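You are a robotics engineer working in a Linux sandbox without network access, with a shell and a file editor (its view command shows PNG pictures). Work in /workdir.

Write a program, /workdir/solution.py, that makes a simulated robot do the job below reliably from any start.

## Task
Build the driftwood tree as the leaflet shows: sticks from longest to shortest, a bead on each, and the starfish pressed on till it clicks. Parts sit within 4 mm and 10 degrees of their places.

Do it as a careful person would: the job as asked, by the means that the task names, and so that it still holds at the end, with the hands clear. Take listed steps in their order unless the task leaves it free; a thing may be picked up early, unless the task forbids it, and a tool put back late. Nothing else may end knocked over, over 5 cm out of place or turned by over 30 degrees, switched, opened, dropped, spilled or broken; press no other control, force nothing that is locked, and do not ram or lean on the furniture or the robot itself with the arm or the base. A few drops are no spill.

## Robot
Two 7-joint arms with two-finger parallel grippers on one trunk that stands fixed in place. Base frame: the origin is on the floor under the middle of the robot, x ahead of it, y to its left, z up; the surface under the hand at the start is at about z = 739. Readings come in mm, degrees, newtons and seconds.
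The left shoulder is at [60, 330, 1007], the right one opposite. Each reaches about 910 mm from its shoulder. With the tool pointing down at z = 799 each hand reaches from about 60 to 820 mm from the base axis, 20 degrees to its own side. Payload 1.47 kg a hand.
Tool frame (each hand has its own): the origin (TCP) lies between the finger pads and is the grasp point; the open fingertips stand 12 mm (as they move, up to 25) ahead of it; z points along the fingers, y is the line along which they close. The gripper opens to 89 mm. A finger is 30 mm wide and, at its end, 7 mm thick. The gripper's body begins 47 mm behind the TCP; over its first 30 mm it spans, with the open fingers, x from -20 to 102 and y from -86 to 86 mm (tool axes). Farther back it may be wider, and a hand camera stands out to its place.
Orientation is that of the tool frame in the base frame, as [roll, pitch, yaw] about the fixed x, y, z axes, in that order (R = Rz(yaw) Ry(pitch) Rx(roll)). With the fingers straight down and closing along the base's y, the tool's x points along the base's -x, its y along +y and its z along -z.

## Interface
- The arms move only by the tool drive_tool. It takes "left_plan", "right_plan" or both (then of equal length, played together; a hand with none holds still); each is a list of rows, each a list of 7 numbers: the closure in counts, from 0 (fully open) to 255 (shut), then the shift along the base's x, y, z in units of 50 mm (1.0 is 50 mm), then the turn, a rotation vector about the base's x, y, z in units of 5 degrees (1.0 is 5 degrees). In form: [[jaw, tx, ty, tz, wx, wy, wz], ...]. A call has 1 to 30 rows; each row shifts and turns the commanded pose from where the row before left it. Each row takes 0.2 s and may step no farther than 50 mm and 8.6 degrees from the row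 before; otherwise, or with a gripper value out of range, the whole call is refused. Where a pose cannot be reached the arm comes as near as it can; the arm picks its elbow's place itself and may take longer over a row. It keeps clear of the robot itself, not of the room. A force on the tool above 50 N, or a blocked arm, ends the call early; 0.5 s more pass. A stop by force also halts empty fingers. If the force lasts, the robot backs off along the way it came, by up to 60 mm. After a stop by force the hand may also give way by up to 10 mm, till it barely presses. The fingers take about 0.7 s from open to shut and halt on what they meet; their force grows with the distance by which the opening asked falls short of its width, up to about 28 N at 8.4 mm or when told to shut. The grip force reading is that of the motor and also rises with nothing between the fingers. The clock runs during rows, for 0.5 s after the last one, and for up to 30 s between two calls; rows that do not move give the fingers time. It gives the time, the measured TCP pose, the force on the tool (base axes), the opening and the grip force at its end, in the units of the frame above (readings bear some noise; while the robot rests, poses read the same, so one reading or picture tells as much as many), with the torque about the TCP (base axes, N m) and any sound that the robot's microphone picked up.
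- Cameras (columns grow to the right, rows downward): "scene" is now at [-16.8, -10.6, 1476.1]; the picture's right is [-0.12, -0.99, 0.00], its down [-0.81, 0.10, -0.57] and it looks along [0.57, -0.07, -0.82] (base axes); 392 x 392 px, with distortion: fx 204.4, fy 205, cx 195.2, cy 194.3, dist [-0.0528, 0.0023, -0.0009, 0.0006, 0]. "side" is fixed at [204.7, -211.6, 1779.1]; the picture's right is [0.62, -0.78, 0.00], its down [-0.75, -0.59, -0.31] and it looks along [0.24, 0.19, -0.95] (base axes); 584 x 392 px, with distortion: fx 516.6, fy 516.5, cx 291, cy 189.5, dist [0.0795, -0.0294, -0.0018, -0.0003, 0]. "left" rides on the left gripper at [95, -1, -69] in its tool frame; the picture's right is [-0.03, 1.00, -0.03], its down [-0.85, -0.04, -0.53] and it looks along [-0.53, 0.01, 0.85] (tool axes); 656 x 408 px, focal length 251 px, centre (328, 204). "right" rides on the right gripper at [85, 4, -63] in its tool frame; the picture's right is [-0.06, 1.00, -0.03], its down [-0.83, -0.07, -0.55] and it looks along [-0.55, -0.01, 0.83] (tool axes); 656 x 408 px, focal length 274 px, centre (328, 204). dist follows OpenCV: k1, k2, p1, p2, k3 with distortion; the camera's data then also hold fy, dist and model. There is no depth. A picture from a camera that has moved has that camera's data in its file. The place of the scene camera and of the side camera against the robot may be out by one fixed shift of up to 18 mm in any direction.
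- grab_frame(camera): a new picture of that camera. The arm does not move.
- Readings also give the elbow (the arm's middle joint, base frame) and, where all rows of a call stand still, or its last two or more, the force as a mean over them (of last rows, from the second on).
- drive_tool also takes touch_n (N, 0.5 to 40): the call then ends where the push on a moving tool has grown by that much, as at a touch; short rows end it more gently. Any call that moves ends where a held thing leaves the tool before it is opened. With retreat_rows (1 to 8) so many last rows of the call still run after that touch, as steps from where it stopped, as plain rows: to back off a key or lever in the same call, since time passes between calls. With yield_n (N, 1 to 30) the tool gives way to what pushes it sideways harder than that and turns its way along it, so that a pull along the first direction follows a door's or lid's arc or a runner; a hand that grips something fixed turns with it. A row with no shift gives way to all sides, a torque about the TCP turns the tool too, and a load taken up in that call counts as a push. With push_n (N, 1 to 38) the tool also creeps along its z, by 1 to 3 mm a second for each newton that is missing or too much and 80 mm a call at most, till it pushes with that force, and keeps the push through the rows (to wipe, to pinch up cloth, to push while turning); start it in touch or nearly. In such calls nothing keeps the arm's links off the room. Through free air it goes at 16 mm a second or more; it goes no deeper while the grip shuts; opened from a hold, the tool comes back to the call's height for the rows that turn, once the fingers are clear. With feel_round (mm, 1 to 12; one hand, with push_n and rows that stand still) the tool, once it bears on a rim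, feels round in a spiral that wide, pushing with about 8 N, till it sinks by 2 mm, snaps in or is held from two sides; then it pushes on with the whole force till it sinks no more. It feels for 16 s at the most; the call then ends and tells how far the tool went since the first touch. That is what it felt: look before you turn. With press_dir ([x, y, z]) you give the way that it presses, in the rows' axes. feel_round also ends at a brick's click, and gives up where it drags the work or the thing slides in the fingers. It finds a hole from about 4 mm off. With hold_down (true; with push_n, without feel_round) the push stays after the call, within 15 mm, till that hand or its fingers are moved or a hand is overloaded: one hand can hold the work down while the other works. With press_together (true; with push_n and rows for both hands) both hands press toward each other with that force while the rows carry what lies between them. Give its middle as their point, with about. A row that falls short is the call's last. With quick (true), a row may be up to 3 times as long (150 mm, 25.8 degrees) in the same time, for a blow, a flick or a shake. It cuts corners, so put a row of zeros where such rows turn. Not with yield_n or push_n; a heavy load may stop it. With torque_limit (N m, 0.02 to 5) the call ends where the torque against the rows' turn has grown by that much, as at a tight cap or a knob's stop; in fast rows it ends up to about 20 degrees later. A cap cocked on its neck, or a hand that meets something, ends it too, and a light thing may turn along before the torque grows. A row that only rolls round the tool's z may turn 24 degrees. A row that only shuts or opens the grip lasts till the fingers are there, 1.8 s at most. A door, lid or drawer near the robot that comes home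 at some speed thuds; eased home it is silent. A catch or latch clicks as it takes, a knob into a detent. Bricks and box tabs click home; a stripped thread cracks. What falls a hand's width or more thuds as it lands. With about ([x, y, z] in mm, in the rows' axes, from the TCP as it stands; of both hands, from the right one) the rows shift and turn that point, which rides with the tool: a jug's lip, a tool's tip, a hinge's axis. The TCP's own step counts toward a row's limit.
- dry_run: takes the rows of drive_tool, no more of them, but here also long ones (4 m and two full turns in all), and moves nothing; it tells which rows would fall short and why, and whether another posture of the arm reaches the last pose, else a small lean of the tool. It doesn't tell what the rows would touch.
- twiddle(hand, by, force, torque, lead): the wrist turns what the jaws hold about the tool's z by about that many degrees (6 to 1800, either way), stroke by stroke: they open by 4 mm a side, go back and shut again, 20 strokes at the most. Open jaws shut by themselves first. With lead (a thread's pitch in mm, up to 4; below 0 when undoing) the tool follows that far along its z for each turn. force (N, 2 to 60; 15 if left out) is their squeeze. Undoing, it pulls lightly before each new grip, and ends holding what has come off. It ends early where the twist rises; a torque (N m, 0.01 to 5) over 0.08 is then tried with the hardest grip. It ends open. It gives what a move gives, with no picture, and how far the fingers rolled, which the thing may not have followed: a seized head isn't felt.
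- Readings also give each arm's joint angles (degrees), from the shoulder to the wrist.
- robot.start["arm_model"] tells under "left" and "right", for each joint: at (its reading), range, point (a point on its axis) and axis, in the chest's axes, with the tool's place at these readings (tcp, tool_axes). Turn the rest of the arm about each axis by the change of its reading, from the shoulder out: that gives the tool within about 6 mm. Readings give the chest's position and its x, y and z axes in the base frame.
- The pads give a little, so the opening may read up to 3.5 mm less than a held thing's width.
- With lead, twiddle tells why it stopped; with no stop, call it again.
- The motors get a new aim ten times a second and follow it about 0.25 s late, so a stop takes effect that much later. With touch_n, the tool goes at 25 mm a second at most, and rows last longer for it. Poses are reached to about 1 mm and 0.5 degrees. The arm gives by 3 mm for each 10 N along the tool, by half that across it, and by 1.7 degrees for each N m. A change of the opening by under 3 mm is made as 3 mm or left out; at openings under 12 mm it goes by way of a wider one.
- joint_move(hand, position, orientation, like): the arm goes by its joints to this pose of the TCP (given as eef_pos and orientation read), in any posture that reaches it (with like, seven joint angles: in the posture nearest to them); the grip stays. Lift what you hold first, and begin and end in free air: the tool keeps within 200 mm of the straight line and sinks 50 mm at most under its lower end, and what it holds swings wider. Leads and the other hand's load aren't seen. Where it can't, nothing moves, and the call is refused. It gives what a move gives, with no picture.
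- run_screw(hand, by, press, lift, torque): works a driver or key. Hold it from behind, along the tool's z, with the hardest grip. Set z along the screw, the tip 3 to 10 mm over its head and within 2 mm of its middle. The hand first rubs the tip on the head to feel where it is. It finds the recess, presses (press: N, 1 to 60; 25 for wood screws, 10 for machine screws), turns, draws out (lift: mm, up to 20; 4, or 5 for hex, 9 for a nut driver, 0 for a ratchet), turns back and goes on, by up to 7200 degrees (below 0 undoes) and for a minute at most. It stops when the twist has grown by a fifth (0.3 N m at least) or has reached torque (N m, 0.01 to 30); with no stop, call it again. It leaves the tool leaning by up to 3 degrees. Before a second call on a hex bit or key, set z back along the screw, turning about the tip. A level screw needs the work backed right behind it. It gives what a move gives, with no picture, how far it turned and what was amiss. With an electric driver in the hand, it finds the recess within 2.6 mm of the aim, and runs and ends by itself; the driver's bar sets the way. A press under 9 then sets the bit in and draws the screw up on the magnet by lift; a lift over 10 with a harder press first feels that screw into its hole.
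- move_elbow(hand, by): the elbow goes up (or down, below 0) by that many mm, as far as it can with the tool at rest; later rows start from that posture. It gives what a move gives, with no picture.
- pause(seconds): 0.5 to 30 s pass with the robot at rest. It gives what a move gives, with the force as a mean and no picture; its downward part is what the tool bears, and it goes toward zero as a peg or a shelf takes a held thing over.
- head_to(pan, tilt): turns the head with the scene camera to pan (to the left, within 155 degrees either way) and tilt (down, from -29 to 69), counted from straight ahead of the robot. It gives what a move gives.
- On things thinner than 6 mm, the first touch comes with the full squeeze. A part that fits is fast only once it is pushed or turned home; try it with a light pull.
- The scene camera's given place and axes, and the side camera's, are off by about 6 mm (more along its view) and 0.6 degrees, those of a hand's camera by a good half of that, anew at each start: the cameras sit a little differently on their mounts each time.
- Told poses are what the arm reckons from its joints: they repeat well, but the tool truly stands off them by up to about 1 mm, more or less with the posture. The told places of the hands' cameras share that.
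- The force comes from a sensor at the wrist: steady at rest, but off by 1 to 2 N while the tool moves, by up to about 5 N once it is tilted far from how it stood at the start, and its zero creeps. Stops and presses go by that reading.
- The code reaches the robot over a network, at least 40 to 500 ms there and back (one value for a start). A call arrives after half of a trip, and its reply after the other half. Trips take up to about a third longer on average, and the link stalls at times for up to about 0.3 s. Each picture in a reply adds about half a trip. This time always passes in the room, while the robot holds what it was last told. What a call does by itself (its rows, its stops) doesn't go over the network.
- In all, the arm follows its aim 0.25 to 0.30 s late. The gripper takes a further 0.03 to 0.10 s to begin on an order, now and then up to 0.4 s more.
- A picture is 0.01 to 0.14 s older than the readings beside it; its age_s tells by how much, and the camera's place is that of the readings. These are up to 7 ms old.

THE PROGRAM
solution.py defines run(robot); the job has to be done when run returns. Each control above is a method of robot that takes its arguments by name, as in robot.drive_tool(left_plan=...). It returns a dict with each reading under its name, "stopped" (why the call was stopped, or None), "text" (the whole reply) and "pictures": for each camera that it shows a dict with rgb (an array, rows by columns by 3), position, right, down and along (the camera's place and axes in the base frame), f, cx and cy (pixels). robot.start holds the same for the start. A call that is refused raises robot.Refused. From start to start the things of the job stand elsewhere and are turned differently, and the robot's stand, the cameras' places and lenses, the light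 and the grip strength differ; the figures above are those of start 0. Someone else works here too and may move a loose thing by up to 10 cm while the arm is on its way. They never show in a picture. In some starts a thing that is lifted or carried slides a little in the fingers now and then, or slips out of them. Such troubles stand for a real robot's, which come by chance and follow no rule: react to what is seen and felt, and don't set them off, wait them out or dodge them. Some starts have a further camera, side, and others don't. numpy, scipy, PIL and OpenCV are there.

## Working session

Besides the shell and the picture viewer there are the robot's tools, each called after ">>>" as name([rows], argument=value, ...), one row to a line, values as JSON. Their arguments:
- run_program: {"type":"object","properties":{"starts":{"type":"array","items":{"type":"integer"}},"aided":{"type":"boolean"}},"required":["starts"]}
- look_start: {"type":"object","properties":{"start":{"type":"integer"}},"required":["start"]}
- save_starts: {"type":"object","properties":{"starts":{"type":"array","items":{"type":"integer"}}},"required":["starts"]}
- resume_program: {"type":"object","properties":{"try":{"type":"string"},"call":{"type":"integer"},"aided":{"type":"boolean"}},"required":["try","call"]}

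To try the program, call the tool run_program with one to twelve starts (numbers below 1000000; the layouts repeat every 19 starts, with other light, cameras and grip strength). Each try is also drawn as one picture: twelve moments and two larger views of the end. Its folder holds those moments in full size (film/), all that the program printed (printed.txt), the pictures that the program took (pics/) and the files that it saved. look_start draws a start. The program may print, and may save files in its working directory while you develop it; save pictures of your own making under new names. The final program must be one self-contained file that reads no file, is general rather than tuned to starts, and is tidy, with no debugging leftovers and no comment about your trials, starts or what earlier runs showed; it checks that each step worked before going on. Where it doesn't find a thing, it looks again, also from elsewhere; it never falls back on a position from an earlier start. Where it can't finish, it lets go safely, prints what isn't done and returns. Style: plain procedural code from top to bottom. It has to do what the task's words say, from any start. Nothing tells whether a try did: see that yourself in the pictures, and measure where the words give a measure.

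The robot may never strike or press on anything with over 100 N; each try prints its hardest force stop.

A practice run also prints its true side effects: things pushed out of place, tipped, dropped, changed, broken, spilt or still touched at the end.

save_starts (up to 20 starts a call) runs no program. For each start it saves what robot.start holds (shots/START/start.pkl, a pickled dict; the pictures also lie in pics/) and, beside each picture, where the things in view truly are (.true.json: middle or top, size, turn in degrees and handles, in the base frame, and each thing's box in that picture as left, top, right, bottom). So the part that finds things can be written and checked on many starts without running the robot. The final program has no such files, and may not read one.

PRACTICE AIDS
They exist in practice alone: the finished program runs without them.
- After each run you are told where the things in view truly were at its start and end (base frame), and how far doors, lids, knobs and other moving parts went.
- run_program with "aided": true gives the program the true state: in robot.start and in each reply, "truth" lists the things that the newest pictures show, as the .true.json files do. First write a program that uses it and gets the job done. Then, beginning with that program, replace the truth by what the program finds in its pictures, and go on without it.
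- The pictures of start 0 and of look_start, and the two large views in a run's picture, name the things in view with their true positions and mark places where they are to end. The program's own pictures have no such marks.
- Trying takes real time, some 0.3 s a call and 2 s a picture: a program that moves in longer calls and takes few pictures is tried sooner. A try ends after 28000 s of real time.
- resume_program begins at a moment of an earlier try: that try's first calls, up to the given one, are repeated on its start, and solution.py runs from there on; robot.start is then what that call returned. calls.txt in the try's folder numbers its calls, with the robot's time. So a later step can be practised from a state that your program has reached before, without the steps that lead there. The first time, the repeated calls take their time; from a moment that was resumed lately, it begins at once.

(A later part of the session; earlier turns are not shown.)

>>> run_program(starts=[11,12,18,0,1,2], aided=true)

```text
start 11: the program ran to its end; ended at 1143 s after 702 calls; force stops 0; side effects: none; picture: runs/017_start11/film.png
truly, at the start (base frame, mm): stone tree base middle [620.0, 84.0, 879.0], turned -69.0 degrees; driftwood stick middle [721.0, 305.0, 753.0], turned 85.0 degrees; sea glass bead middle [449.0, -133.0, 750.0], turned 108.0 degrees; driftwood stick middle [442.0, 217.0, 753.0], turned -90.0 degrees; sea glass bead middle [392.0, -106.0, 750.0], turned -147.0 degrees; driftwood stick middle [612.0, 302.0, 753.0], turned 99.0 degrees; sea glass bead middle [459.0, -204.0, 750.0], turned 7.0 degrees; driftwood stick middle [655.0, -164.0, 753.0], turned 107.0 degrees; sea glass bead middle [705.0, 11.0, 750.0],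 turned 59.0 degrees; driftwood stick middle [520.0, 235.0, 753.0], turned -90.0 degrees; sea glass bead middle [503.0, 111.0, 750.0], turned -86.0 degrees; driftwood stick middle [464.0, 20.0, 753.0], turned -88.0 degrees; sea glass bead middle [498.0, -190.0, 750.0], turned 58.0 degrees; driftwood stick middle [529.0, -76.0, 753.0], turned 4.0 degrees; sea glass bead middle [400.0, -5.0, 750.0], turned 102.0 degrees; starfish topper middle [594.0, -189.0, 798.0], turned 64.0 degrees
truly, at the end (base frame, mm): stone tree base middle [620.0, 84.0, 879.0], turned -68.0 degrees; driftwood stick middle [620.0, 84.0, 795.0], turned 112.0 degrees; sea glass bead middle [621.0, 84.0, 810.0], turned 123.0 degrees; driftwood stick middle [620.0, 85.0, 825.0], turned -44.0 degrees; sea glass bead middle [620.0, 85.0, 840.0], turned -118.0 degrees; driftwood stick middle [620.0, 85.0, 855.0], turned 93.0 degrees; sea glass bead middle [621.0, 84.0, 870.0], turned -9.0 degrees; driftwood stick middle [620.0, 84.0, 885.0], turned -54.0 degrees; sea glass bead middle [620.0, 85.0, 900.0], turned 42.0 degrees; driftwood stick middle [620.0, 85.0, 915.0], turned -91.0 degrees; driftwood stick middle [620.0, 84.0, 945.0], turned -55.0 degrees; sea glass bead middle [620.0, 85.0, 960.0], turned 65.0 degrees; driftwood stick middle [620.0, 85.0, 976.0], turned -78.0 degrees; sea glass bead middle [620.0, 84.0, 991.0], turned 96.0 degrees; starfish topper middle [516.0, -82.0, 752.0], turned 15.0 degrees; tin middle [485.0, 449.0, 756.0], turned -135.0 degrees
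Setback: the fingers are empty.
Setback: no hand can get at the next star.
Setback: the hole does not go over the rod.
Setback: the star is no longer where it was.
Setback: the next part is not in sight.
Setback: the next part is not in sight.
Setback: the next part is not in sight.
Setback: the next part is not in sight.
Setback: the next part is not in sight.
Setback: the next part is not in sight.
Not done: 0 sticks, 0 beads and the starfish are not on the tree.

start 12: the program ran to its end; ended at 795 s after 421 calls; force stops 0; side effects: none; picture: runs/017_start12/film.png
truly, at the start (base frame, mm): stone tree base middle [524.0, -56.0, 862.0], turned -115.0 degrees; driftwood stick middle [559.0, 148.0, 741.0], turned -104.0 degrees; sea glass bead middle [606.0, -149.0, 739.0], turned 140.0 degrees; driftwood stick middle [419.0, 186.0, 741.0], turned 36.0 degrees; sea glass bead middle [391.0, 55.0, 739.0], turned 141.0 degrees; driftwood stick middle [666.0, 90.0, 741.0], turned 64.0 degrees; sea glass bead middle [489.0, 111.0, 739.0], turned -141.0 degrees; driftwood stick middle [613.0, -225.0, 741.0], turned -147.0 degrees; sea glass bead middle [333.0, -158.0, 739.0], turned 49.0 degrees; driftwood stick middle [402.0, -287.0, 741.0], turned -168.0 degrees; sea glass bead middle [355.0, -46.0, 739.0], turned -71.0 degrees; driftwood stick middle [796.0, 214.0, 741.0], turned 24.0 degrees; sea glass bead middle [649.0, -81.0, 739.0], turned 13.0 degrees; driftwood stick middle [383.0, 7.0, 741.0], turned -168.0 degrees; sea glass bead middle [416.0, -101.0, 739.0], turned 101.0 degrees; starfish topper middle [463.0, -188.0, 784.0], turned 38.0 degrees
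truly, at the end (base frame, mm): stone tree base middle [524.0, -56.0, 862.0], turned -115.0 degrees; driftwood stick middle [524.0, -55.0, 781.0], turned -115.0 degrees; sea glass bead middle [606.0, -149.0, 739.0], turned 140.0 degrees; driftwood stick middle [523.0, -56.0, 810.0], turned 89.0 degrees; sea glass bead middle [391.0, 55.0, 739.0], turned 141.0 degrees; driftwood stick middle [614.0, 85.0, 741.0], turned -60.0 degrees; sea glass bead middle [489.0, 111.0, 739.0], turned -141.0 degrees; driftwood stick middle [613.0, -225.0, 741.0], turned -147.0 degrees; sea glass bead middle [333.0, -158.0, 739.0], turned 49.0 degrees; driftwood stick middle [402.0, -287.0, 741.0], turned -168.0 degrees; sea glass bead middle [524.0, -56.0, 825.0], turned -10.0 degrees; driftwood stick middle [796.0, 214.0, 741.0], turned 24.0 degrees; sea glass bead middle [649.0, -81.0, 739.0], turned 13.0 degrees; driftwood stick middle [383.0, 7.0, 741.0], turned -168.0 degrees; sea glass bead middle [523.0, -55.0, 796.0], turned 98.0 degrees; starfish topper middle [463.0, -188.0, 784.0], turned 38.0 degrees
Not done: 5 sticks, 5 beads and the starfish are not on the tree.

start 18: the program ran to its end; ended at 887 s after 571 calls; force stops 0; side effects: none; picture: runs/017_start18/film.png
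truly, at the start (base frame, mm): stone tree base middle [523.0, 59.0, 870.0], turned -69.0 degrees; driftwood stick middle [414.0, 206.0, 746.0], turned 91.0 degrees; sea glass bead middle [326.0, 307.0, 744.0], turned 73.0 degrees; driftwood stick middle [517.0, 258.0, 746.0], turned 98.0 degrees; sea glass bead middle [404.0, -15.0, 744.0], turned -43.0 degrees; driftwood stick middle [457.0, -133.0, 746.0], turned 4.0 degrees; sea glass bead middle [384.0, 63.0, 744.0], turned 71.0 degrees; driftwood stick middle [629.0, 265.0, 746.0], turned -87.0 degrees; sea glass bead middle [609.0, 70.0, 744.0], turned 136.0 degrees; driftwood stick middle [579.0, 237.0, 746.0], turned 82.0 degrees; sea glass bead middle [344.0, -141.0, 744.0], turned 26.0 degrees; driftwood stick middle [456.0, 333.0, 746.0], turned -75.0 degrees; sea glass bead middle [479.0, 211.0, 744.0], turned -90.0 degrees; driftwood stick middle [713.0, -218.0, 746.0], turned -11.0 degrees; sea glass bead middle [334.0, 7.0, 744.0], turned 54.0 degrees; starfish topper middle [553.0, -181.0, 790.0], turned 34.0 degrees
truly, at the end (base frame, mm): stone tree base middle [522.0, 59.0, 870.0], turned -69.0 degrees; driftwood stick middle [523.0, 60.0, 787.0], turned 111.0 degrees; sea glass bead middle [523.0, 60.0, 802.0], turned 43.0 degrees; driftwood stick middle [522.0, 59.0, 817.0], turned 135.0 degrees; sea glass bead middle [522.0, 60.0, 831.0], turned -13.0 degrees; driftwood stick middle [523.0, 60.0, 846.0], turned -89.0 degrees; sea glass bead middle [523.0, 60.0, 861.0], turned 43.0 degrees; driftwood stick middle [522.0, 60.0, 876.0], turned -53.0 degrees; sea glass bead middle [523.0, 59.0, 890.0], turned 166.0 degrees; driftwood stick middle [522.0, 59.0, 905.0], turned 90.0 degrees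; sea glass bead middle [523.0, 59.0, 920.0], turned 57.0 degrees; driftwood stick middle [522.0, 60.0, 935.0], turned -53.0 degrees; sea glass bead middle [523.0, 59.0, 950.0], turned -75.0 degrees; driftwood stick middle [791.0, -219.0, 746.0], turned 9.0 degrees; sea glass bead middle [334.0, 7.0, 744.0], turned 54.0 degrees; starfish topper middle [553.0, -181.0, 790.0], turned 34.0 degrees
Setback: the stick does not lie along the fingers.
Setback: the fingers are empty.
Setback: the stick does not lie along the fingers.
Setback: the stick does not lie along the fingers.
Setback: the stick does not lie along the fingers.
Setback: the stick does not lie along the fingers.
Setback: the stick does not lie along the fingers.
Setback: the stick does not lie along the fingers.
Not done: 1 sticks, 1 beads and the starfish are not on the tree.

start 0: the program ran to its end; ended at 1335 s after 698 calls; force stops 0; side effects: none; picture: runs/017_start0/film.png
truly, at the start (base frame, mm): stone tree base middle [559.0, -106.0, 862.0], turned -113.0 degrees; driftwood stick middle [625.0, 208.0, 747.0], turned -4.0 degrees; sea glass bead middle [446.0, -260.0, 745.0], turned -138.0 degrees; driftwood stick middle [437.0, 72.0, 747.0], turned -103.0 degrees; sea glass bead middle [578.0, -377.0, 745.0], turned -44.0 degrees; driftwood stick middle [528.0, 74.0, 747.0], turned -124.0 degrees; sea glass bead middle [377.0, -373.0, 745.0], turned -166.0 degrees; driftwood stick middle [622.0, -266.0, 747.0], turned -116.0 degrees; sea glass bead middle [455.0, -89.0, 745.0], turned 159.0 degrees; driftwood stick middle [364.0, 75.0, 747.0], turned -90.0 degrees; sea glass bead middle [665.0, -50.0, 745.0], turned -161.0 degrees; driftwood stick middle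 [470.0, -198.0, 747.0], turned 171.0 degrees; sea glass bead middle [656.0, -87.0, 745.0], turned 90.0 degrees; driftwood stick middle [660.0, 120.0, 747.0], turned 4.0 degrees; sea glass bead middle [671.0, -361.0, 745.0], turned 53.0 degrees; starfish topper middle [452.0, -313.0, 788.0], turned 10.0 degrees
truly, at the end (base frame, mm): stone tree base middle [559.0, -106.0, 862.0], turned -112.0 degrees; driftwood stick middle [559.0, -106.0, 785.0], turned 67.0 degrees; sea glass bead middle [559.0, -106.0, 881.0], turned -124.0 degrees; driftwood stick middle [559.0, -106.0, 812.0], turned -90.0 degrees; sea glass bead middle [559.0, -106.0, 826.0], turned -28.0 degrees; driftwood stick middle [559.0, -106.0, 840.0], turned -132.0 degrees; sea glass bead middle [559.0, -106.0, 936.0], turned -169.0 degrees; driftwood stick middle [559.0, -106.0, 867.0], turned -98.0 degrees; sea glass bead middle [559.0, -106.0, 964.0], turned 159.0 degrees; driftwood stick middle [559.0, -106.0, 895.0], turned -134.0 degrees; sea glass bead middle [559.0, -106.0, 908.0], turned -115.0 degrees; driftwood stick middle [559.0, -106.0, 922.0], turned -95.0 degrees; sea glass bead middle [559.0, -106.0, 853.0], turned 15.0 degrees; driftwood stick middle [559.0, -106.0, 950.0], turned 67.0 degrees; sea glass bead middle [559.0, -106.0, 799.0], turned 67.0 degrees; starfish topper middle [559.0, -106.0, 1006.0], turned 68.0 degrees
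Setback: the stick does not lie along the fingers.
Setback: the stick does not lie along the fingers.
Setback: the stick does not lie along the fingers.
Setback: the stick does not lie along the fingers.
Setback: the stick does not lie along the fingers.
Setback: the stick does not lie along the fingers.
Setback: the stick does not lie along the fingers.
The tree is built.

start 1: the program ran to its end; ended at 861 s after 462 calls; force stops 0; side effects: none; picture: runs/017_start1/film.png
truly, at the start (base frame, mm): stone tree base middle [490.0, 5.0, 860.0], turned 171.0 degrees; driftwood stick middle [583.0, 96.0, 744.0], turned 91.0 degrees; sea glass bead middle [395.0, -186.0, 742.0], turned -64.0 degrees; driftwood stick middle [453.0, 190.0, 744.0], turned -99.0 degrees; sea glass bead middle [347.0, -233.0, 742.0], turned 112.0 degrees; driftwood stick middle [333.0, 277.0, 744.0], turned 141.0 degrees; sea glass bead middle [357.0, -83.0, 742.0], turned -158.0 degrees; driftwood stick middle [596.0, -167.0, 744.0], turned -83.0 degrees; sea glass bead middle [609.0, -26.0, 742.0], turned 66.0 degrees; driftwood stick middle [298.0, 99.0, 744.0], turned 172.0 degrees; sea glass bead middle [447.0, -206.0, 742.0], turned -95.0 degrees; driftwood stick middle [545.0, 264.0, 744.0], turned -173.0 degrees; sea glass bead middle [297.0, -153.0, 742.0], turned -25.0 degrees; driftwood stick middle [435.0, -112.0, 744.0], turned 5.0 degrees; sea glass bead middle [378.0, -154.0, 742.0], turned 66.0 degrees; starfish topper middle [538.0, -243.0, 785.0], turned -56.0 degrees
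truly, at the end (base frame, mm): stone tree base middle [491.0, 5.0, 860.0], turned 172.0 degrees; driftwood stick middle [490.0, 5.0, 782.0], turned 172.0 degrees; sea glass bead middle [491.0, 5.0, 796.0], turned -33.0 degrees; driftwood stick middle [491.0, 5.0, 810.0], turned 15.0 degrees; sea glass bead middle [491.0, 5.0, 907.0], turned 146.0 degrees; driftwood stick middle [491.0, 5.0, 838.0], turned -29.0 degrees; sea glass bead middle [491.0, 5.0, 934.0], turned -159.0 degrees; driftwood stick middle [490.0, 5.0, 865.0], turned -174.0 degrees; sea glass bead middle [490.0, 5.0, 879.0], turned 85.0 degrees; driftwood stick middle [491.0, 5.0, 893.0], turned 151.0 degrees; sea glass bead middle [491.0, 5.0, 824.0], turned -75.0 degrees; driftwood stick middle [490.0, 5.0, 920.0], turned -174.0 degrees; sea glass bead middle [491.0, 5.0, 851.0], turned 19.0 degrees; driftwood stick middle [491.0, 5.0, 948.0], turned -9.0 degrees; sea glass bead middle [491.0, 5.0, 962.0], turned 97.0 degrees; starfish topper middle [491.0, 5.0, 1005.0], turned 172.0 degrees
Setback: a move was stopped: stopped in row 7 (right hand): the arm was blocked; the commanded pose is now the measured one.
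The tree is built.

start 2: the program ran to its end; ended at 831 s after 471 calls; force stops 0; side effects: none; picture: runs/017_start2/film.png
truly, at the start (base frame, mm): stone tree base middle [541.0, 76.0, 865.0], turned -90.0 degrees; driftwood stick middle [332.0, 225.0, 749.0], turned -96.0 degrees; sea glass bead middle [504.0, -191.0, 746.0], turned 91.0 degrees; driftwood stick middle [499.0, 246.0, 749.0], turned -86.0 degrees; sea glass bead middle [372.0, -76.0, 746.0], turned 83.0 degrees; driftwood stick middle [666.0, -139.0, 749.0], turned -88.0 degrees; sea glass bead middle [315.0, 95.0, 746.0], turned 178.0 degrees; driftwood stick middle [595.0, -142.0, 749.0], turned 89.0 degrees; sea glass bead middle [444.0, -12.0, 746.0], turned 29.0 degrees; driftwood stick middle [631.0, 268.0, 748.0], turned 103.0 degrees; sea glass bead middle [437.0, 83.0, 746.0], turned -79.0 degrees; driftwood stick middle [446.0, 186.0, 749.0], turned -61.0 degrees; sea glass bead middle [405.0, -148.0, 746.0], turned -122.0 degrees; driftwood stick middle [587.0, 237.0, 749.0], turned -80.0 degrees; sea glass bead middle [389.0, -265.0, 746.0], turned 50.0 degrees; starfish topper middle [535.0, -91.0, 790.0], turned 58.0 degrees
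truly, at the end (base frame, mm): stone tree base middle [541.0, 76.0, 865.0], turned -90.0 degrees; driftwood stick middle [541.0, 77.0, 787.0], turned -90.0 degrees; sea glass bead middle [504.0, -191.0, 746.0], turned 91.0 degrees; driftwood stick middle [541.0, 76.0, 815.0], turned -68.0 degrees; sea glass bead middle [540.0, 76.0, 896.0], turned 109.0 degrees; driftwood stick middle [357.0, 96.0, 752.0], turned -65.0 degrees; sea glass bead middle [541.0, 76.0, 840.0], turned 136.0 degrees; driftwood stick middle [541.0, 76.0, 854.0], turned 103.0 degrees; sea glass bead middle [540.0, 76.0, 868.0], turned 39.0 degrees; driftwood stick middle [541.0, 76.0, 882.0], turned 69.0 degrees; sea glass bead middle [541.0, 75.0, 829.0], turned -90.0 degrees; driftwood stick middle [541.0, 76.0, 910.0], turned -75.0 degrees; sea glass bead middle [541.0, 76.0, 924.0], turned -79.0 degrees; driftwood stick middle [587.0, 237.0, 749.0], turned -80.0 degrees; sea glass bead middle [541.0, 76.0, 801.0], turned 79.0 degrees; starfish topper middle [535.0, -91.0, 790.0], turned 58.0 degrees
Setback: the part sticks on the rod.
Setback: the part found no seat.
Setback: the part found no seat.
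Setback: the part found no seat.
Setback: the part found no seat.
Setback: the part found no seat.
Setback: the part found no seat.
Setback: the part found no seat.
Not done: 1 sticks, 1 beads and the starfish are not on the tree.
```

```bash
cd /workdir && cat dev/build.sh && wc -l src/*.py && cat src/a_head.py src/b_move.py src/c_pics.py
```

```text
#!/bin/bash
# build.sh [clean]
cd /workdir; cat src/[a-y]_*.py > solution.py
if [ "$1" != clean ]; then cat dev/wraps.py src/z_dev.py >> solution.py; fi
python -m py_compile solution.py && wc -l solution.py
  100 src/a_head.py
  183 src/b_move.py
  104 src/c_pics.py
  266 src/d_find.py
  282 src/e_plan.py
  105 src/f_look.py
  201 src/g_act.py
   91 src/h_run.py
   74 src/z_dev.py
 1406 total
"""Builds the driftwood tree: sticks and beads threaded on the rod, the starfish pressed on top.

Lengths are in mm, angles in degrees. A hand's pose is given by the place of the lower corner of
its fingertips, its heading (the level direction in which the fingers lean) and its lean from
straight down. A part is pinched with that corner at its hole; with the hand leaning well over,
the rod passes clear of the gripper and its camera, so the part is led right down to its seat.
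"""
from functools import lru_cache
from types import SimpleNamespace as Record

import cv2
import numpy as np
from scipy import ndimage, optimize
from scipy.spatial.transform import Rotation

# The kit at its nominal size; the size of the kit at hand is measured.
PART_COUNT = 15  # seven sticks, each with its bead, and the starfish
STICK_LENGTHS = np.linspace(200, 57, 7)
STICK_TURNS = (2, 22, -18, 13, -17, 13, 4)  # from the stone's long axis, as in the leaflet's top view
WIDTH = {"stick": 24.0, "bead": 21.0, "star": 15.0}
HEIGHT = {"stick": 16.3, "bead": 11.5, "star": 71.0}
STONE_SIZE, STONE_HEIGHT = np.array([126.0, 108.0]), 38.0
ROD_RADIUS, ROD_HEIGHT, HOLE_RADIUS = 3.0, 247.0, 3.6
STAR_SPAN, STAR_CENTRE, BLOCK_HEIGHT, SOCKET_DEPTH = 61.0, 40.0, 13.4, 15.5
LEAFLET_SIZE, LEAFLET_SLOPE = (420.0, 297.0), 60.0

# The robot.
HANDS = ("left", "right")
SIDE = {"left": 1, "right": -1}
CORNER = np.array([-15.0, 0.0, 25.0])  # of the fingertips, in the tool frame
FINGERTIPS = np.array([[15.0, 51.8, 11.4], [15.0, -51.8, 11.4]])  # their outer corners on the camera's side, when open
FULL_OPENING = 88.8
GRIP_HEIGHT = 1.2  # of that corner over the underside of a held stick or bead
STAR_GRIP_HEIGHT = 6.0  # and over that of the starfish's socket
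HOVER = 80.0  # height over its grip from which a part is looked at once more
PAD_MIDDLE = {58: 0, 45: 0, 30: 2.5, 15: 6, 0: 15, -15: 24}  # ahead of the corner at a part's height, by lean
UPPER_ARM, FOREARM, WRIST_OFFSET, WRIST_BEHIND, ARM_RADIUS = 298.0, 351.0, 76.0, 272.0, 50.0
REACH = 615.0  # from the shoulder to the wrist, with some to spare
SURVEY_POSES = ((400, 230, -120, 22), (430, 70, -60, 42), (560, 230, 0, 32), (380, 330, 50, 32))  # left hand's
UP = np.array([0.0, 0.0, 1.0])

# The part of the room that is mapped: lowest x and y, and extent.
AREA_ORIGIN, AREA_SIZE = np.array([150.0, -580.0]), (760, 1200)
CELL = 2  # of the height maps
CLUTTER_HEIGHT = 45.0  # taken for things that are not of the kit

# Grades of room round a hand, tightest first: the opening over the part's width, the margins
# for the fingers, the hand and the arm, and what the grade adds to the cost of a way.
CLEARANCES = ((5, (-4, 0, 4), 40), (6, (-2, 0, 8), 25), (7, (0, 2, 8), 14), (8, (2, 4, 18), 3.5),
              (14, (2, 8, 18), 1.5), (16, (8, 18, 30), 0))
ELBOW_ROOM = 110.0  # parts this near to one that cannot be gripped are cleared away
DETOUR_COST = 5.0  # of laying a part down and taking it anew


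class Trouble(Exception):
    """A step did not go as it should."""


# ---------------------------------------------------------------- geometry

def level(angle):
    """The level unit vector at this angle from the base's x axis."""
    return np.array([np.cos(np.radians(angle)), np.sin(np.radians(angle)), 0.0])


def bearing(vector):
    return np.degrees(np.arctan2(vector[1], vector[0]))


def wrap(angle, period=360.0):
    return (angle + period / 2) % period - period / 2


def at(xy, z):
    return np.array([xy[0], xy[1], z])


def apart(a, b):
    """Level distance between two places."""
    return np.hypot(a[0] - b[0], a[1] - b[1])


def attitude(heading, lean):
    return Rotation.from_euler("ZY", [heading, -lean], degrees=True).as_matrix() @ np.diag([1.0, -1, -1])


def disc(diameter):
    size = int(diameter) | 1
    return cv2.getStructuringElement(cv2.MORPH_ELLIPSE, (size, size))


def outline(points):
    """Middle, direction, length and mean width of a patch of points, one for each square mm."""
    middle = points.mean(0)
    axis = np.linalg.eigh(np.cov(points.T))[1][:, 1]
    length = np.ptp((points - middle) @ axis)
    return Record(xy=middle, yaw=wrap(bearing(axis), 180), length=length, width=len(points) / length,
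                  breadth=np.ptp((points - middle) @ [-axis[1], axis[0]]))


# ---------------------------------------------------------------- moving a hand

def make_arm(robot, name):
    start = robot.start
    last_joint = start[name + "_joint angles"][6]
    arm = Record(robot=robot, name=name, jaw=0, parked=False, mount=np.zeros(6), table_colour=np.zeros(4, np.float32),
                 heading=SIDE[name] * last_joint,
                 shoulder=np.array(start["chest position"]) + start["arm_model"][name]["point"][0])
    take_readings(arm, start)
    arm.eye = (np.array(start["pictures"][name]["position"]) - arm.tcp) @ arm.axes
    return arm


def take_readings(arm, reply):
    """Notes the hand's state. The heading counts on past half a turn, as the wrist's twist does."""
    arm.tcp = np.array(reply[arm.name + "_eef_pos"], float)
    arm.axes = Rotation.from_euler("xyz", reply[arm.name + "_orientation"], degrees=True).as_matrix()
    arm.corner = arm.tcp + arm.axes @ CORNER
    arm.heading += wrap(bearing(arm.axes[:, 0]) - arm.heading)
    arm.lean = np.degrees(np.arcsin(arm.axes[2, 0]))
    arm.force = np.array(reply.get(arm.name + "_mean force", reply[arm.name + "_contact_force"]), float)
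    arm.opening = reply[arm.name + "_gripper_width"]
    arm.heard = str(reply.get("heard") or "")


def pose_of(arm):
    return np.r_[arm.corner, arm.heading, arm.lean]


def pose_for(arm, corner, heading, lean):
    """A pose as five numbers, its heading taken the way round that twists the wrist least."""
    outward = bearing(corner - arm.shoulder)
    return np.r_[corner, outward + wrap(heading - outward), lean]


def rows_between(start, goal, jaw, step, turn):
    count = int(max(1, np.ceil(np.linalg.norm((goal - start)[:3]) / step), np.ceil(np.hypot(*(goal - start)[3:]) / turn)))
    poses = np.linspace(start, goal, count + 1)
    axes = np.array([attitude(*pose[3:]) for pose in poses])
    shifts = np.diff(poses[:, :3] - axes @ CORNER, axis=0)
    turns = Rotation.from_matrix(axes[1:] @ axes[:-1].transpose(0, 2, 1)).as_rotvec(degrees=True)
    return np.c_[np.full(count, jaw), shifts / 50, turns / 5].tolist()


def drive(arm, rows, touch=None):
    """Plays rows; tells whether a touch of that force, if one is given, ended them."""
    arm.parked = False
    options = {"touch_n": touch} if touch else {}
    for first in range(0, len(rows), 30):
        try:
            reply = arm.robot.drive_tool(**{arm.name + "_plan": rows[first:first + 30]}, **options)
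        except arm.robot.Refused as refusal:
            raise Trouble(f"a move was refused: {refusal}")
        take_readings(arm, reply)
        if arm.jaw == 255 and arm.opening < 5 or "left the tool" in (reply["stopped"] or ""):
            raise Trouble("the fingers are empty")
        if any("out of reach" in key for key in reply):
            raise Trouble("the arm fell short of a pose")
        if reply["stopped"] and not touch:
            raise Trouble(f"a move was stopped: {reply['stopped']}")
        if reply["stopped"]:
            return True
    return False


def rows_along(arm, poses, step=45.0, turn=8.0):
    return [row for start, goal in zip([pose_of(arm)] + poses, poses) for row in rows_between(start, goal, arm.jaw, step, turn)]


def move_to(arm, pose, step=45.0, touch=None):
    return drive(arm, rows_along(arm, [pose], step), touch)


def shift(arm, vector, step=45.0, touch=None):
    return move_to(arm, pose_of(arm) + np.r_[vector, 0, 0], step, touch)


def go_to_height(arm, z, step=45.0, touch=None):
    return shift(arm, UP * (z - arm.corner[2]), step, touch)


def settle_at(arm, corner):
    """Brings the corner to a place nearby, and takes out what the arm misses it by."""
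    shift(arm, corner - arm.corner, 30)
    if apart(corner, arm.corner) > 0.7:
        shift(arm, (corner - arm.corner) * 0.6)


def set_jaw(arm, opening):
    """Sets the opening that the next rows ask for; 0 is the full grip."""
    arm.jaw = int(255 * (1 - opening / FULL_OPENING))


def rest(arm, rows=2):
    drive(arm, [[arm.jaw, 0, 0, 0, 0, 0, 0]] * rows)


def can_reach(arm, poses):
    rows = rows_along(arm, poses, 400, 36)
    try:
        reply = arm.robot.dry_run(**{arm.name + "_plan": rows[:30]})
    except arm.robot.Refused:
        return False
    return not any("fall short" in key for key in reply)


def carry_height(world):
    """A height of the corner at which a hand and its load pass over everything."""
    tree = ROD_HEIGHT + (HEIGHT["star"] - SOCKET_DEPTH if world.built == PART_COUNT else 0)
    return world.table + max(tree * world.scale, 255) + 28


def swing_height(world):
    """The same for a move by the joints, in which the hand may sag."""
    return carry_height(world) + 40


def raised(pose, z):
    return np.r_[pose[:2], z, pose[3:]]


def wrist_of(pose):
    return pose[:3] - attitude(*pose[3:]) @ [CORNER[0], 0, WRIST_BEHIND]


def too_far(arm, pose):
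    x, y, z = (arm.shoulder - wrist_of(pose)) @ attitude(*pose[3:])
    return np.hypot(np.hypot(x, y) - WRIST_OFFSET, z) > REACH


def over(arm, pose, z):
    """The pose at the height z over this one, drawn toward the shoulder as far as the arm's length demands."""
    pose = raised(pose, z)
    while too_far(arm, pose) and apart(wrist_of(pose), arm.shoulder) > 300:
        pose[:3] += 5 * level(bearing(arm.shoulder - wrist_of(pose)))
    return pose


def way_up(arm, pose, z):
    return [over(arm, pose, height) for height in np.linspace(pose[2], z, 4)[1:]]


def rise(arm, z):
    if arm.corner[2] < z - 5:
        drive(arm, rows_along(arm, way_up(arm, pose_of(arm), z)))


def come_down(arm, pose):
    """Goes at the hand's height to over a pose, and down to it."""
    drive(arm, rows_along(arm, way_up(arm, pose, arm.corner[2])[::-1] + [pose]))


def swing_to(world, arm, pose):
    """Takes an empty hand to a pose high up, with the arm unwound and its elbow up; tells whether it got there."""
    rise(arm, swing_height(world))
    axes, side = attitude(*pose[3:]), SIDE[arm.name]
    outward = bearing(wrist_of(pose) - arm.shoulder)
    try:
        reply = arm.robot.joint_move(hand=arm.name, position=(pose[:3] - axes @ CORNER).tolist(),
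                                     orientation=Rotation.from_matrix(axes).as_euler("xyz", degrees=True).tolist(),
                                     like=[-side * outward, -15, 0, 125, 0, 65 - pose[4], side * (pose[3] - outward)])
    except arm.robot.Refused:
        return can_reach(arm, [pose]) and not move_to(arm, pose)
    arm.parked, arm.heading = False, pose[3]
    take_readings(arm, reply)
    if reply["stopped"]:
        raise Trouble(f"a move was stopped: {reply['stopped']}")
    return True


def park(world, arm):
    for x, y in ((400, 470), (480, 420), (420, 330)):
        arm.parked = arm.parked or swing_to(world, arm, np.array([x, SIDE[arm.name] * y, swing_height(world), 0, 28]))
    if not arm.parked:
        raise Trouble("an arm does not get out of the way")


def make_room_for(world, arm):
    for other in world.arms.values():
        if other is not arm:
            park(world, other)


# ---------------------------------------------------------------- pictures

def make_view(arm, picture):
    """A hand camera's picture as channels warm (red over blue), green and light, all logarithmic
    and counted from the table's colour, and a fourth that is 1 where no finger is in the way."""
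    red, green, blue = np.log(cv2.GaussianBlur(picture["rgb"].astype(np.float32), (0, 0), 0.6) + 6).transpose(2, 0, 1)
    view = Record(
        arm=arm, tcp=arm.tcp, axes=arm.axes, corner=arm.corner, heading=arm.heading,
        told_place=np.array(picture["position"], float),
        told_axes=np.array([picture["right"], picture["down"], picture["along"]], float).T,
        lens=np.array([[picture["f"], 0, picture["cx"] - 0.5], [0, picture["f"], picture["cy"] - 0.5], [0, 0, 1]]),
        image=np.dstack([red - blue, green - (red + blue) / 2, (red + green + blue) / 3, np.ones_like(red)]))
    clear = np.ones(red.shape, np.uint8)
    for side in (1, -1):
        inner = arm.opening / 2
        finger = [(x, side * y, z) for x in (-16, 16) for y, z in
                  ((inner, 25), (inner + 9, 25), (inner, -20), (inner + 22, -10), (10, -50), (inner + 45, -50))]
        pixels = project(view, arm.tcp + np.array(finger) @ arm.axes.T)
        cv2.fillConvexPoly(clear, cv2.convexHull(np.int32(pixels)), 0)
    view.image[..., 3] = cv2.erode(clear, disc(15), borderValue=1)
    return view


def camera(view):
    """Place and axes of a view's camera, with the correction found for its mount."""
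    mount = view.arm.mount
    return (view.told_place + view.told_axes @ mount[:3],
            view.told_axes @ Rotation.from_rotvec(mount[3:], degrees=True).as_matrix())


def project(view, points):
    place, axes = camera(view)
    seen = (points - place) @ axes @ view.lens.T
    return seen[..., :2] / np.maximum(seen[..., 2:], 1.0)


def on_level(view, pixels, z):
    """Where the rays through these pixels meet the level z."""
    place, axes = camera(view)
    rays = np.insert(pixels, 2, 1.0, axis=-1) @ np.linalg.inv(view.lens).T @ axes.T
    return place + rays * ((z - place[2]) / rays[..., 2])[..., None]


def sample(view, points):
    """The view's channels at these points of the room; all 0 outside the picture."""
    pixels = project(view, points).astype(np.float32)
    rows = pixels.reshape(-1, pixels.shape[-2], 2)
    values = cv2.remap(view.image, rows, None, cv2.INTER_LINEAR).reshape(*pixels.shape[:-1], 4)
    inside = ((pixels >= 0) & (pixels <= np.array(view.image.shape[1::-1]) - 1)).all(-1)
    return (values - view.arm.table_colour) * inside[..., None]


def lattice(origin, size, z, step=1.0):
    """Points on the level z, rows along x and columns along y."""
    x, y = np.mgrid[0:size[0]:step, 0:size[1]:step].astype(np.float32)
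    return np.dstack([x + origin[0], y + origin[1], np.full_like(x, z)])


def learn_table_colour(arm, views, table):
    """The commonest colour in the middle of the work area, as this arm's camera sees it."""
    arm.table_colour = np.zeros(4, np.float32)
    values = np.vstack([sample(view, lattice((380, -220), (240, 480), table, 4)).reshape(-1, 4) for view in views])
    values = values[values[:, 3] > 0.5]
    colour = np.median(values, 0)
    for _ in range(4):
        colour = np.median(values[np.hypot(*(values - colour)[:, :2].T) < 0.12], 0)
    arm.table_colour[:3] = colour[:3]


def tints(values):
    """How green, blue and pale (wood, stone, white) samples are; 1 is about half way from the table."""
    warm, green, light = values[..., 0], values[..., 1], values[..., 2]
    return {"green": green / 0.25, "blue": -warm / 0.3,
            "white": (warm + 0.25 * np.clip(light, 0, 1) - np.clip(green - 0.1, 0, 1)) / 0.28}


def patches(mask, thinnest):
    """The connected patches of a mask, thin links cut, as arrays of (row, column)."""
    mask = mask.astype(np.uint8)
    gaps, count = ndimage.label(mask == 0)
    mask[(np.bincount(gaps.ravel(), minlength=count + 1) < 150)[gaps]] = 1
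    labels, _ = ndimage.label(cv2.morphologyEx(mask, cv2.MORPH_OPEN, disc(thinnest)))
    return [np.argwhere(labels[box] == number + 1) + [box[0].start, box[1].start]
            for number, box in enumerate(ndimage.find_objects(labels))]


def convex_hull(mask):
    hull = np.zeros(mask.shape, np.uint8)
    return cv2.fillConvexPoly(hull, cv2.convexHull(cv2.findNonZero(np.uint8(mask))), 1) if mask.any() else hull


def surroundings(values, cells, reach):
    """The samples on a band round a patch, up to reach away from it."""
    low = cells.min(0) - reach
    mask = np.zeros(np.ptp(cells, axis=0) + 2 * reach + 1, np.uint8)
    mask[tuple((cells - low).T)] = 1
    band = np.argwhere(cv2.dilate(mask, disc(2 * reach)) > cv2.dilate(mask, disc(2 * reach - 4))) + low
    return values[tuple(np.clip(band, 0, np.array(values.shape[:2]) - 1).T)]


def is_table(values):
    return (np.hypot(values[..., 0], values[..., 1] * 1.3) < 0.19) & (values[..., 3] > 0.5)
```

```bash
cd /workdir && cat src/d_find.py
```

```text
# ---------------------------------------------------------------- finding things in pictures

def dark_spot(view, xy, z, reach):
    """The most hole-like spot within reach of xy on the level z, and how much darker it is than all round it."""
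    step, half = 0.5, reach + 7
    light = sample(view, lattice(xy - half, (2 * half, 2 * half), z, step))[..., 2]
    light = cv2.GaussianBlur(light, (0, 0), 1.3 / step)
    around = [np.roll(light, np.int32(np.round(level(a)[:2] * 6.5 / step)), (0, 1)) for a in range(0, 360, 30)]
    inner = np.s_[14:-14, 14:-14]
    depth = (np.mean(around, 0) - light)[inner]
    cell = np.unravel_index(depth.argmax(), depth.shape)
    return xy - reach + np.array(cell) * step, (np.sort(around, 0)[2] - light)[inner][cell]


def spot_parts(view, table):
    """The sticks and beads that lie wholly in view on the table, hole up."""
    z = table + 7
    values = sample(view, lattice(AREA_ORIGIN, AREA_SIZE, z))
    place = camera(view)[0]
    on_table = cv2.erode(convex_hull(bare_table([view], table)), disc(5)) & (values[..., 3] > 0.5)
    found = []
    for colour, tint in tints(values).items():
        for cells in patches((tint > 1) & on_table, 15):
            if not 220 < len(cells) < 10000:
                continue
            part, around = outline(cells + AREA_ORIGIN), surroundings(values, cells, 5)
            slant = (part.xy - place[:2]) / (place[2] - z)
            if around[:, 3].min() < 0.5 or is_table(around).mean() < 0.5 or np.hypot(*slant) > 0.95:
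                continue
            warm = np.median(values[tuple(cells.T)][:, 0])
            if part.length < 28 + 12 * np.hypot(*slant) and warm < 0.55:
                part.kind, part.colour = "bead", colour
            elif colour == "white" and 0.35 < warm < 0.85 and part.length > 48 and part.breadth < 36 + 10 * np.hypot(*slant):
                part.kind, part.colour = "stick", "wood"
                part.length -= 1.5 + 6 * abs(slant @ level(part.yaw)[:2])  # blur and the end faces add this much
            else:
                continue
            part.hole, depth = dark_spot(view, part.xy, table + HEIGHT[part.kind], 6)
            if depth > 0.08 and apart(part.hole, part.xy) < 4.5:
                part.view, part.slant, part.pixel = view, np.hypot(*slant), project(view, at(part.xy, z))
                found.append(part)
    return found


def group_sightings(views, table, within):
    """For each part its sightings in these views, the most upright one first."""
    groups = []
    for part in sorted((part for view in views for part in spot_parts(view, table)), key=lambda part: part.slant):
        same = [group for group in groups if group[0].colour == part.colour and apart(group[0].xy, part.xy) < within]
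        if same:
            same[0].append(part)
        else:
            groups.append([part])
    return groups


def spot_fingertips(views):
    """The pixels at which one camera's views show the outer corners of the open fingertips."""
    step, reach, leg = 0.25, 12, 6
    across, along = np.mgrid[-leg:leg + step:step, -leg:leg + step:step]
    edges = [np.sign(a) * (abs(a) < 1.6) * (b < 0) for a, b in ((across, along), (along, across + 3))]
    across, along = np.mgrid[-reach - leg:reach + leg:step, -reach - leg:reach + leg:step]
    pixels = []
    for tip in FINGERTIPS:
        points = tip + np.dstack([0 * along, np.sign(tip[1]) * across, along])
        light = np.mean([sample(view, view.tcp + points @ view.axes.T)[..., 2] for view in views], 0)
        scores = np.prod([ndimage.correlate(light, edge).clip(0) for edge in edges], 0)
        pixels.append(project(views[0], views[0].tcp + views[0].axes @ points.reshape(-1, 3)[scores.argmax()]))
    return np.array(pixels)


def calibrate(world, views):
    """Finds the table's height and the cameras' mounts that make all sightings of each part agree
    and that put the fingertips where the pictures show them."""
    per_arm = [[view for view in views if view.arm is arm] for arm in world.arms.values()]
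    tips = [(own[0], spot_fingertips(own)) for own in per_arm if own]
    groups = [group for group in group_sightings(views, world.table, 22) if len(group) > 1]
    if len(groups) < 5:
        raise Trouble("too few parts are in sight")

    def misfit(guess):
        world.arms["left"].mount, world.arms["right"].mount, world.table = guess[:6], guess[6:12], guess[12]
        errors = [guess[:12] / np.tile([3, 3, 3, 0.35, 0.35, 0.35], 2)]
        for view, pixels in tips:
            errors.append((project(view, view.tcp + FINGERTIPS @ view.axes.T) - pixels).ravel() / 0.7)
        for group in groups:
            places = np.array([on_level(part.view, part.pixel, world.table + HEIGHT[part.kind] / 2) for part in group])
            errors.append((places - places.mean(0))[:, :2].ravel() / 0.6)
        return np.concatenate(errors)

    rough = optimize.least_squares(misfit, np.r_[np.zeros(12), world.table], loss="soft_l1").x
    misfit(optimize.least_squares(misfit, rough, loss="cauchy").x)


def spot_stone(view, table):
    """The bare stone, if it is wholly in view."""
    z = table + STONE_HEIGHT / 2
    values = sample(view, lattice(AREA_ORIGIN, AREA_SIZE, z))
    for cells in patches((values[..., 0] > 0.16) & (values[..., 3] > 0.5), 41):
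        stone, around = outline(cells + AREA_ORIGIN), surroundings(values, cells, 6)
        if 110 < stone.length < 165 and 90 < stone.breadth and around[:, 3].min() > 0.5 and is_table(around).mean() > 0.7:
            place = camera(view)[0]
            stone.slant = apart(stone.xy, place) / (place[2] - z)
            return stone
    return None


def stone_direction(view, stone, table):
    """The stone's long axis, from both the oval and the squarish part of its outline as seen from above."""
    turns, radii = np.arange(0, 360, 3), np.arange(0.28, 0.6, 0.002) * stone.length
    rays = at(stone.xy, table + STONE_HEIGHT / 2) + radii[:, None] * np.array([[level(stone.yaw + turn)] for turn in turns])
    waves = np.fft.rfft(radii[(sample(view, rays)[..., 0] > 0.16).argmin(1)])
    return stone.yaw - np.degrees(0.65 * np.angle(waves[2]) / 2 + 0.35 * np.clip(np.angle(-waves[4]), -0.6, 0.6) / 4)


def redness(values):
    return values[..., 0] / 2 - values[..., 1]


def star_arms(scale):
    """Points on each of the starfish's five arms about its centre; it spans x and stands along z."""
    arm = np.array([(wide * np.cos(a), thick * np.sin(a), out) for a in np.arange(8) * np.pi / 4
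                    for out, wide, thick in ((0, 8, 7), (11, 8, 5.5), (20, 6, 4), (31.5, 2.2, 1.5))])
    return scale * np.array([Rotation.from_euler("y", 72 * n, degrees=True).apply(arm) for n in range(5)])


def fit_star(views, centre, yaws, scale):
    """Shifts and turns an upright starfish till it covers the orange of the views best."""
    crops, arms = [], star_arms(scale)
    for view in views:
        reach = 50 * scale * view.lens[0, 0] / np.linalg.norm(centre - view.told_place)
        low = np.int32(np.maximum(project(view, centre) - reach, 0))
        high = np.int32(project(view, centre) + reach)
        red = redness(view.image[low[1]:high[1], low[0]:high[0]] - view.arm.table_colour)
        peak = max(np.percentile(red, 98), 0.5)
        crops.append((view, low, np.clip((red / peak - 0.62) / 0.2, 0, 1)))

    def mismatch(guess):
        points = at(guess, centre[2]) + arms @ Rotation.from_euler("z", guess[2], degrees=True).as_matrix().T
        overlaps = []
        for view, low, seen in crops:
            drawn = np.zeros(np.array(seen.shape) * 3, np.uint8)
            for pixels in project(view, points):
                cv2.fillConvexPoly(drawn, cv2.convexHull(np.int32((pixels - low) * 3 + 1.5)), 255)
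            drawn = cv2.resize(drawn, seen.shape[::-1], interpolation=cv2.INTER_AREA) / 255
            overlaps.append(np.minimum(drawn, seen).sum() / (np.maximum(drawn, seen).sum() + 1))
        return 1 - np.mean(overlaps)

    guess = min((np.r_[centre[:2], yaw] for yaw in yaws), key=mismatch)
    for steps in ((4, 4, 12), (-1.5, -1.5, -4)):
        simplex = guess + np.vstack([np.zeros(3), np.diag(steps)])
        guess = optimize.minimize(mismatch, guess, method="Nelder-Mead",
                                  options={"initial_simplex": simplex, "xatol": 0.1, "maxfev": 120}).x
    return Record(kind="star", colour="orange", xy=guess[:2], yaw=guess[2], length=STAR_SPAN * scale,
                  match=1 - mismatch(guess))


def spot_star(views, world):
    """The starfish on its block: the most star-shaped of the orange things that stand at its height."""
    step = 3
    points = lattice(AREA_ORIGIN, AREA_SIZE, world.table + (BLOCK_HEIGHT + STAR_CENTRE) * world.scale, step)
    values = np.array([sample(view, points) for view in views])
    votes = (np.clip((redness(values) - 0.4) / 0.2, 0, 1) * values[..., 3]).sum(0) / (values[..., 3].sum(0) + 1)
    votes = cv2.GaussianBlur(votes, (0, 0), 4 / step)
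    fits = []
    for cell in np.argwhere((votes > 0.3) & (votes == ndimage.maximum_filter(votes, 60 // step))):
        point = points[tuple(cell)].astype(float)
        clear = [view for view in views if sample(view, point + star_arms(1.4))[..., 3].min() > 0.5]
        clear.sort(key=lambda view: apart(view.told_place, point))
        if clear:
            fits.append(fit_star(clear[:3], point, range(0, 180, 15), world.scale))
    return max((fit for fit in fits if fit.match > 0.6), key=lambda fit: fit.match, default=None)


def rim_contrast(view, centres, radius):
    """Inside less outside all round level circles about these centres: (..., direction, channel)."""
    outward = np.array([level(a) for a in range(0, 360, 15)])
    inside, outside = (sample(view, centres[..., None, :] + (radius + d) * outward) for d in (-0.7, 0.7))
    return (inside - outside)[..., :3]


def spot_hole_in_hand(views, kind, scale):
    """Where the held part's hole is from the fingertips' corner, ahead and to the left, and how distinct it is."""
    rims = [(HOLE_RADIUS, HEIGHT[kind]), (HOLE_RADIUS, 0)] + [(WIDTH[kind] / 2, 0.7 * HEIGHT[kind])] * (kind == "bead")
    shifts = lattice((-8, -3), (16.1, 6.1), -GRIP_HEIGHT, 0.2)
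    scores = []
    for view in views:
        centres = view.corner + shifts @ np.array([level(view.heading), level(view.heading + 90), UP])
        for radius, height in rims:
            edge = np.linalg.norm(rim_contrast(view, centres + height * scale * UP, radius * scale), axis=-1)
            scores.append((edge / (edge + 0.2)).mean(-1))
    scores = np.mean(scores, 0)
    return shifts.reshape(-1, 3)[scores.argmax(), :2].astype(float), scores.max()


def spot_rod_tip(views, guess, reach, scale):
    """The rod's shiny tip, a small bright disc on which the views agree, and how distinct it is."""
    step, half = 0.25, reach + 5
    origin = guess[:2] - half
    places = guess + np.mgrid[-reach:reach:step, -reach:reach:step, -7:7:0.5].reshape(3, -1).T
    scores = 0
    for view in views:
        edge = rim_contrast(view, lattice(origin, (2 * half, 2 * half), guess[2], step), ROD_RADIUS * scale)[..., 2]
        cells = (on_level(view, project(view, places), guess[2])[:, :2] - origin) / step
        scores = scores + ndimage.map_coordinates((edge / (abs(edge) + 0.15)).mean(-1), cells.T, order=1) / len(views)
    return places[scores.argmax()], scores.max()


def front_direction(view, hole, heading, length):
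    """The direction from a stick's hole to the middle of the half that points along the heading."""
    out, across = np.mgrid[0.25 * length:0.45 * length:0.5, -30:30:0.5]
    values = sample(view, hole + out[..., None] * level(heading) + across[..., None] * level(heading + 90))
    labels, _ = ndimage.label(cv2.morphologyEx(np.uint8((values[..., 0] > 0.27) & (values[..., 2] > -0.8)), cv2.MORPH_OPEN, disc(15)))
    wood = labels == labels[0, labels.shape[1] // 2]
    if not labels[wood].any() or not 15 < wood.sum(1).mean() * 0.5 < 34:
        return None
    return heading + bearing((out[wood].mean(), across[wood].mean()))


def bare_table(views, table):
    """The map of where some view shows the table's top, a cell for each square mm."""
    bare = np.zeros(AREA_SIZE, np.uint8)
    for view in views:
        shown = is_table(cv2.blur(sample(view, lattice(AREA_ORIGIN, AREA_SIZE, table + 5)), (3, 3)))
        for cells in patches(shown, 7):
            if len(cells) > 8000:
                bare[tuple(cells.T)] = 1
    labels, _ = ndimage.label(bare)
    return labels == 1 + np.bincount(labels.ravel(), minlength=2)[1:].argmax()


def spot_leaflet(bare, stone):
    """The middle and direction of the leaflet's lower edge: where the bare table ends behind the stone."""
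    columns = np.arange(-110, 111) + int(stone.xy[1] - AREA_ORIGIN[1])
    rows = len(bare) - bare[::-1, columns].argmax(0)
    slope = np.median(rows[100:] - rows[:-100]) / 100
    point = AREA_ORIGIN + [np.median(rows - slope * (columns - columns.mean())), columns.mean()]
    yaw = -np.degrees(np.arctan(slope))
    ends = []
    for side in (90, -90):
        line = point + 25 * level(yaw)[:2] + np.outer(np.arange(400), level(yaw + side)[:2])
        ends.append(line[ndimage.map_coordinates(bare, (line - AREA_ORIGIN).T, order=0).argmax()])
    return Record(xy=np.mean(ends, 0) - 25 * level(yaw)[:2], yaw=yaw)


def on_leaflet(world, across, upward):
    """Points of the leaflet's sheet, given from its left edge and from its lower one."""
    leaflet, slope = world.leaflet, np.radians(LEAFLET_SLOPE)
    up = level(leaflet.yaw) * np.cos(slope) + UP * np.sin(slope)
    return (at(leaflet.xy, world.table + 3) + (across[..., None] - LEAFLET_SIZE[0] / 2) * level(leaflet.yaw - 90)
            + upward[..., None] * up)


def read_bead_colours(view, world):
    """The colour of the bead that each of the leaflet's steps 2 to 8 calls for."""
    upward, across = np.mgrid[-16:16, -22:22]
    colours = []
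    for cell in range(1, 8):
        values = sample(view, on_leaflet(world, across + 73 + 100 * (cell % 4), upward + 262 - 88 * (cell // 4)))
        if values[..., 3].mean() < 0.9:
            return None
        values = cv2.GaussianBlur(values - np.median(values, (0, 1)), (0, 0), 2)
        colours.append("green" if values[..., 1].max() > 0.17 else "blue" if values[..., 0].min() < -0.4 else "white")
    return colours
```

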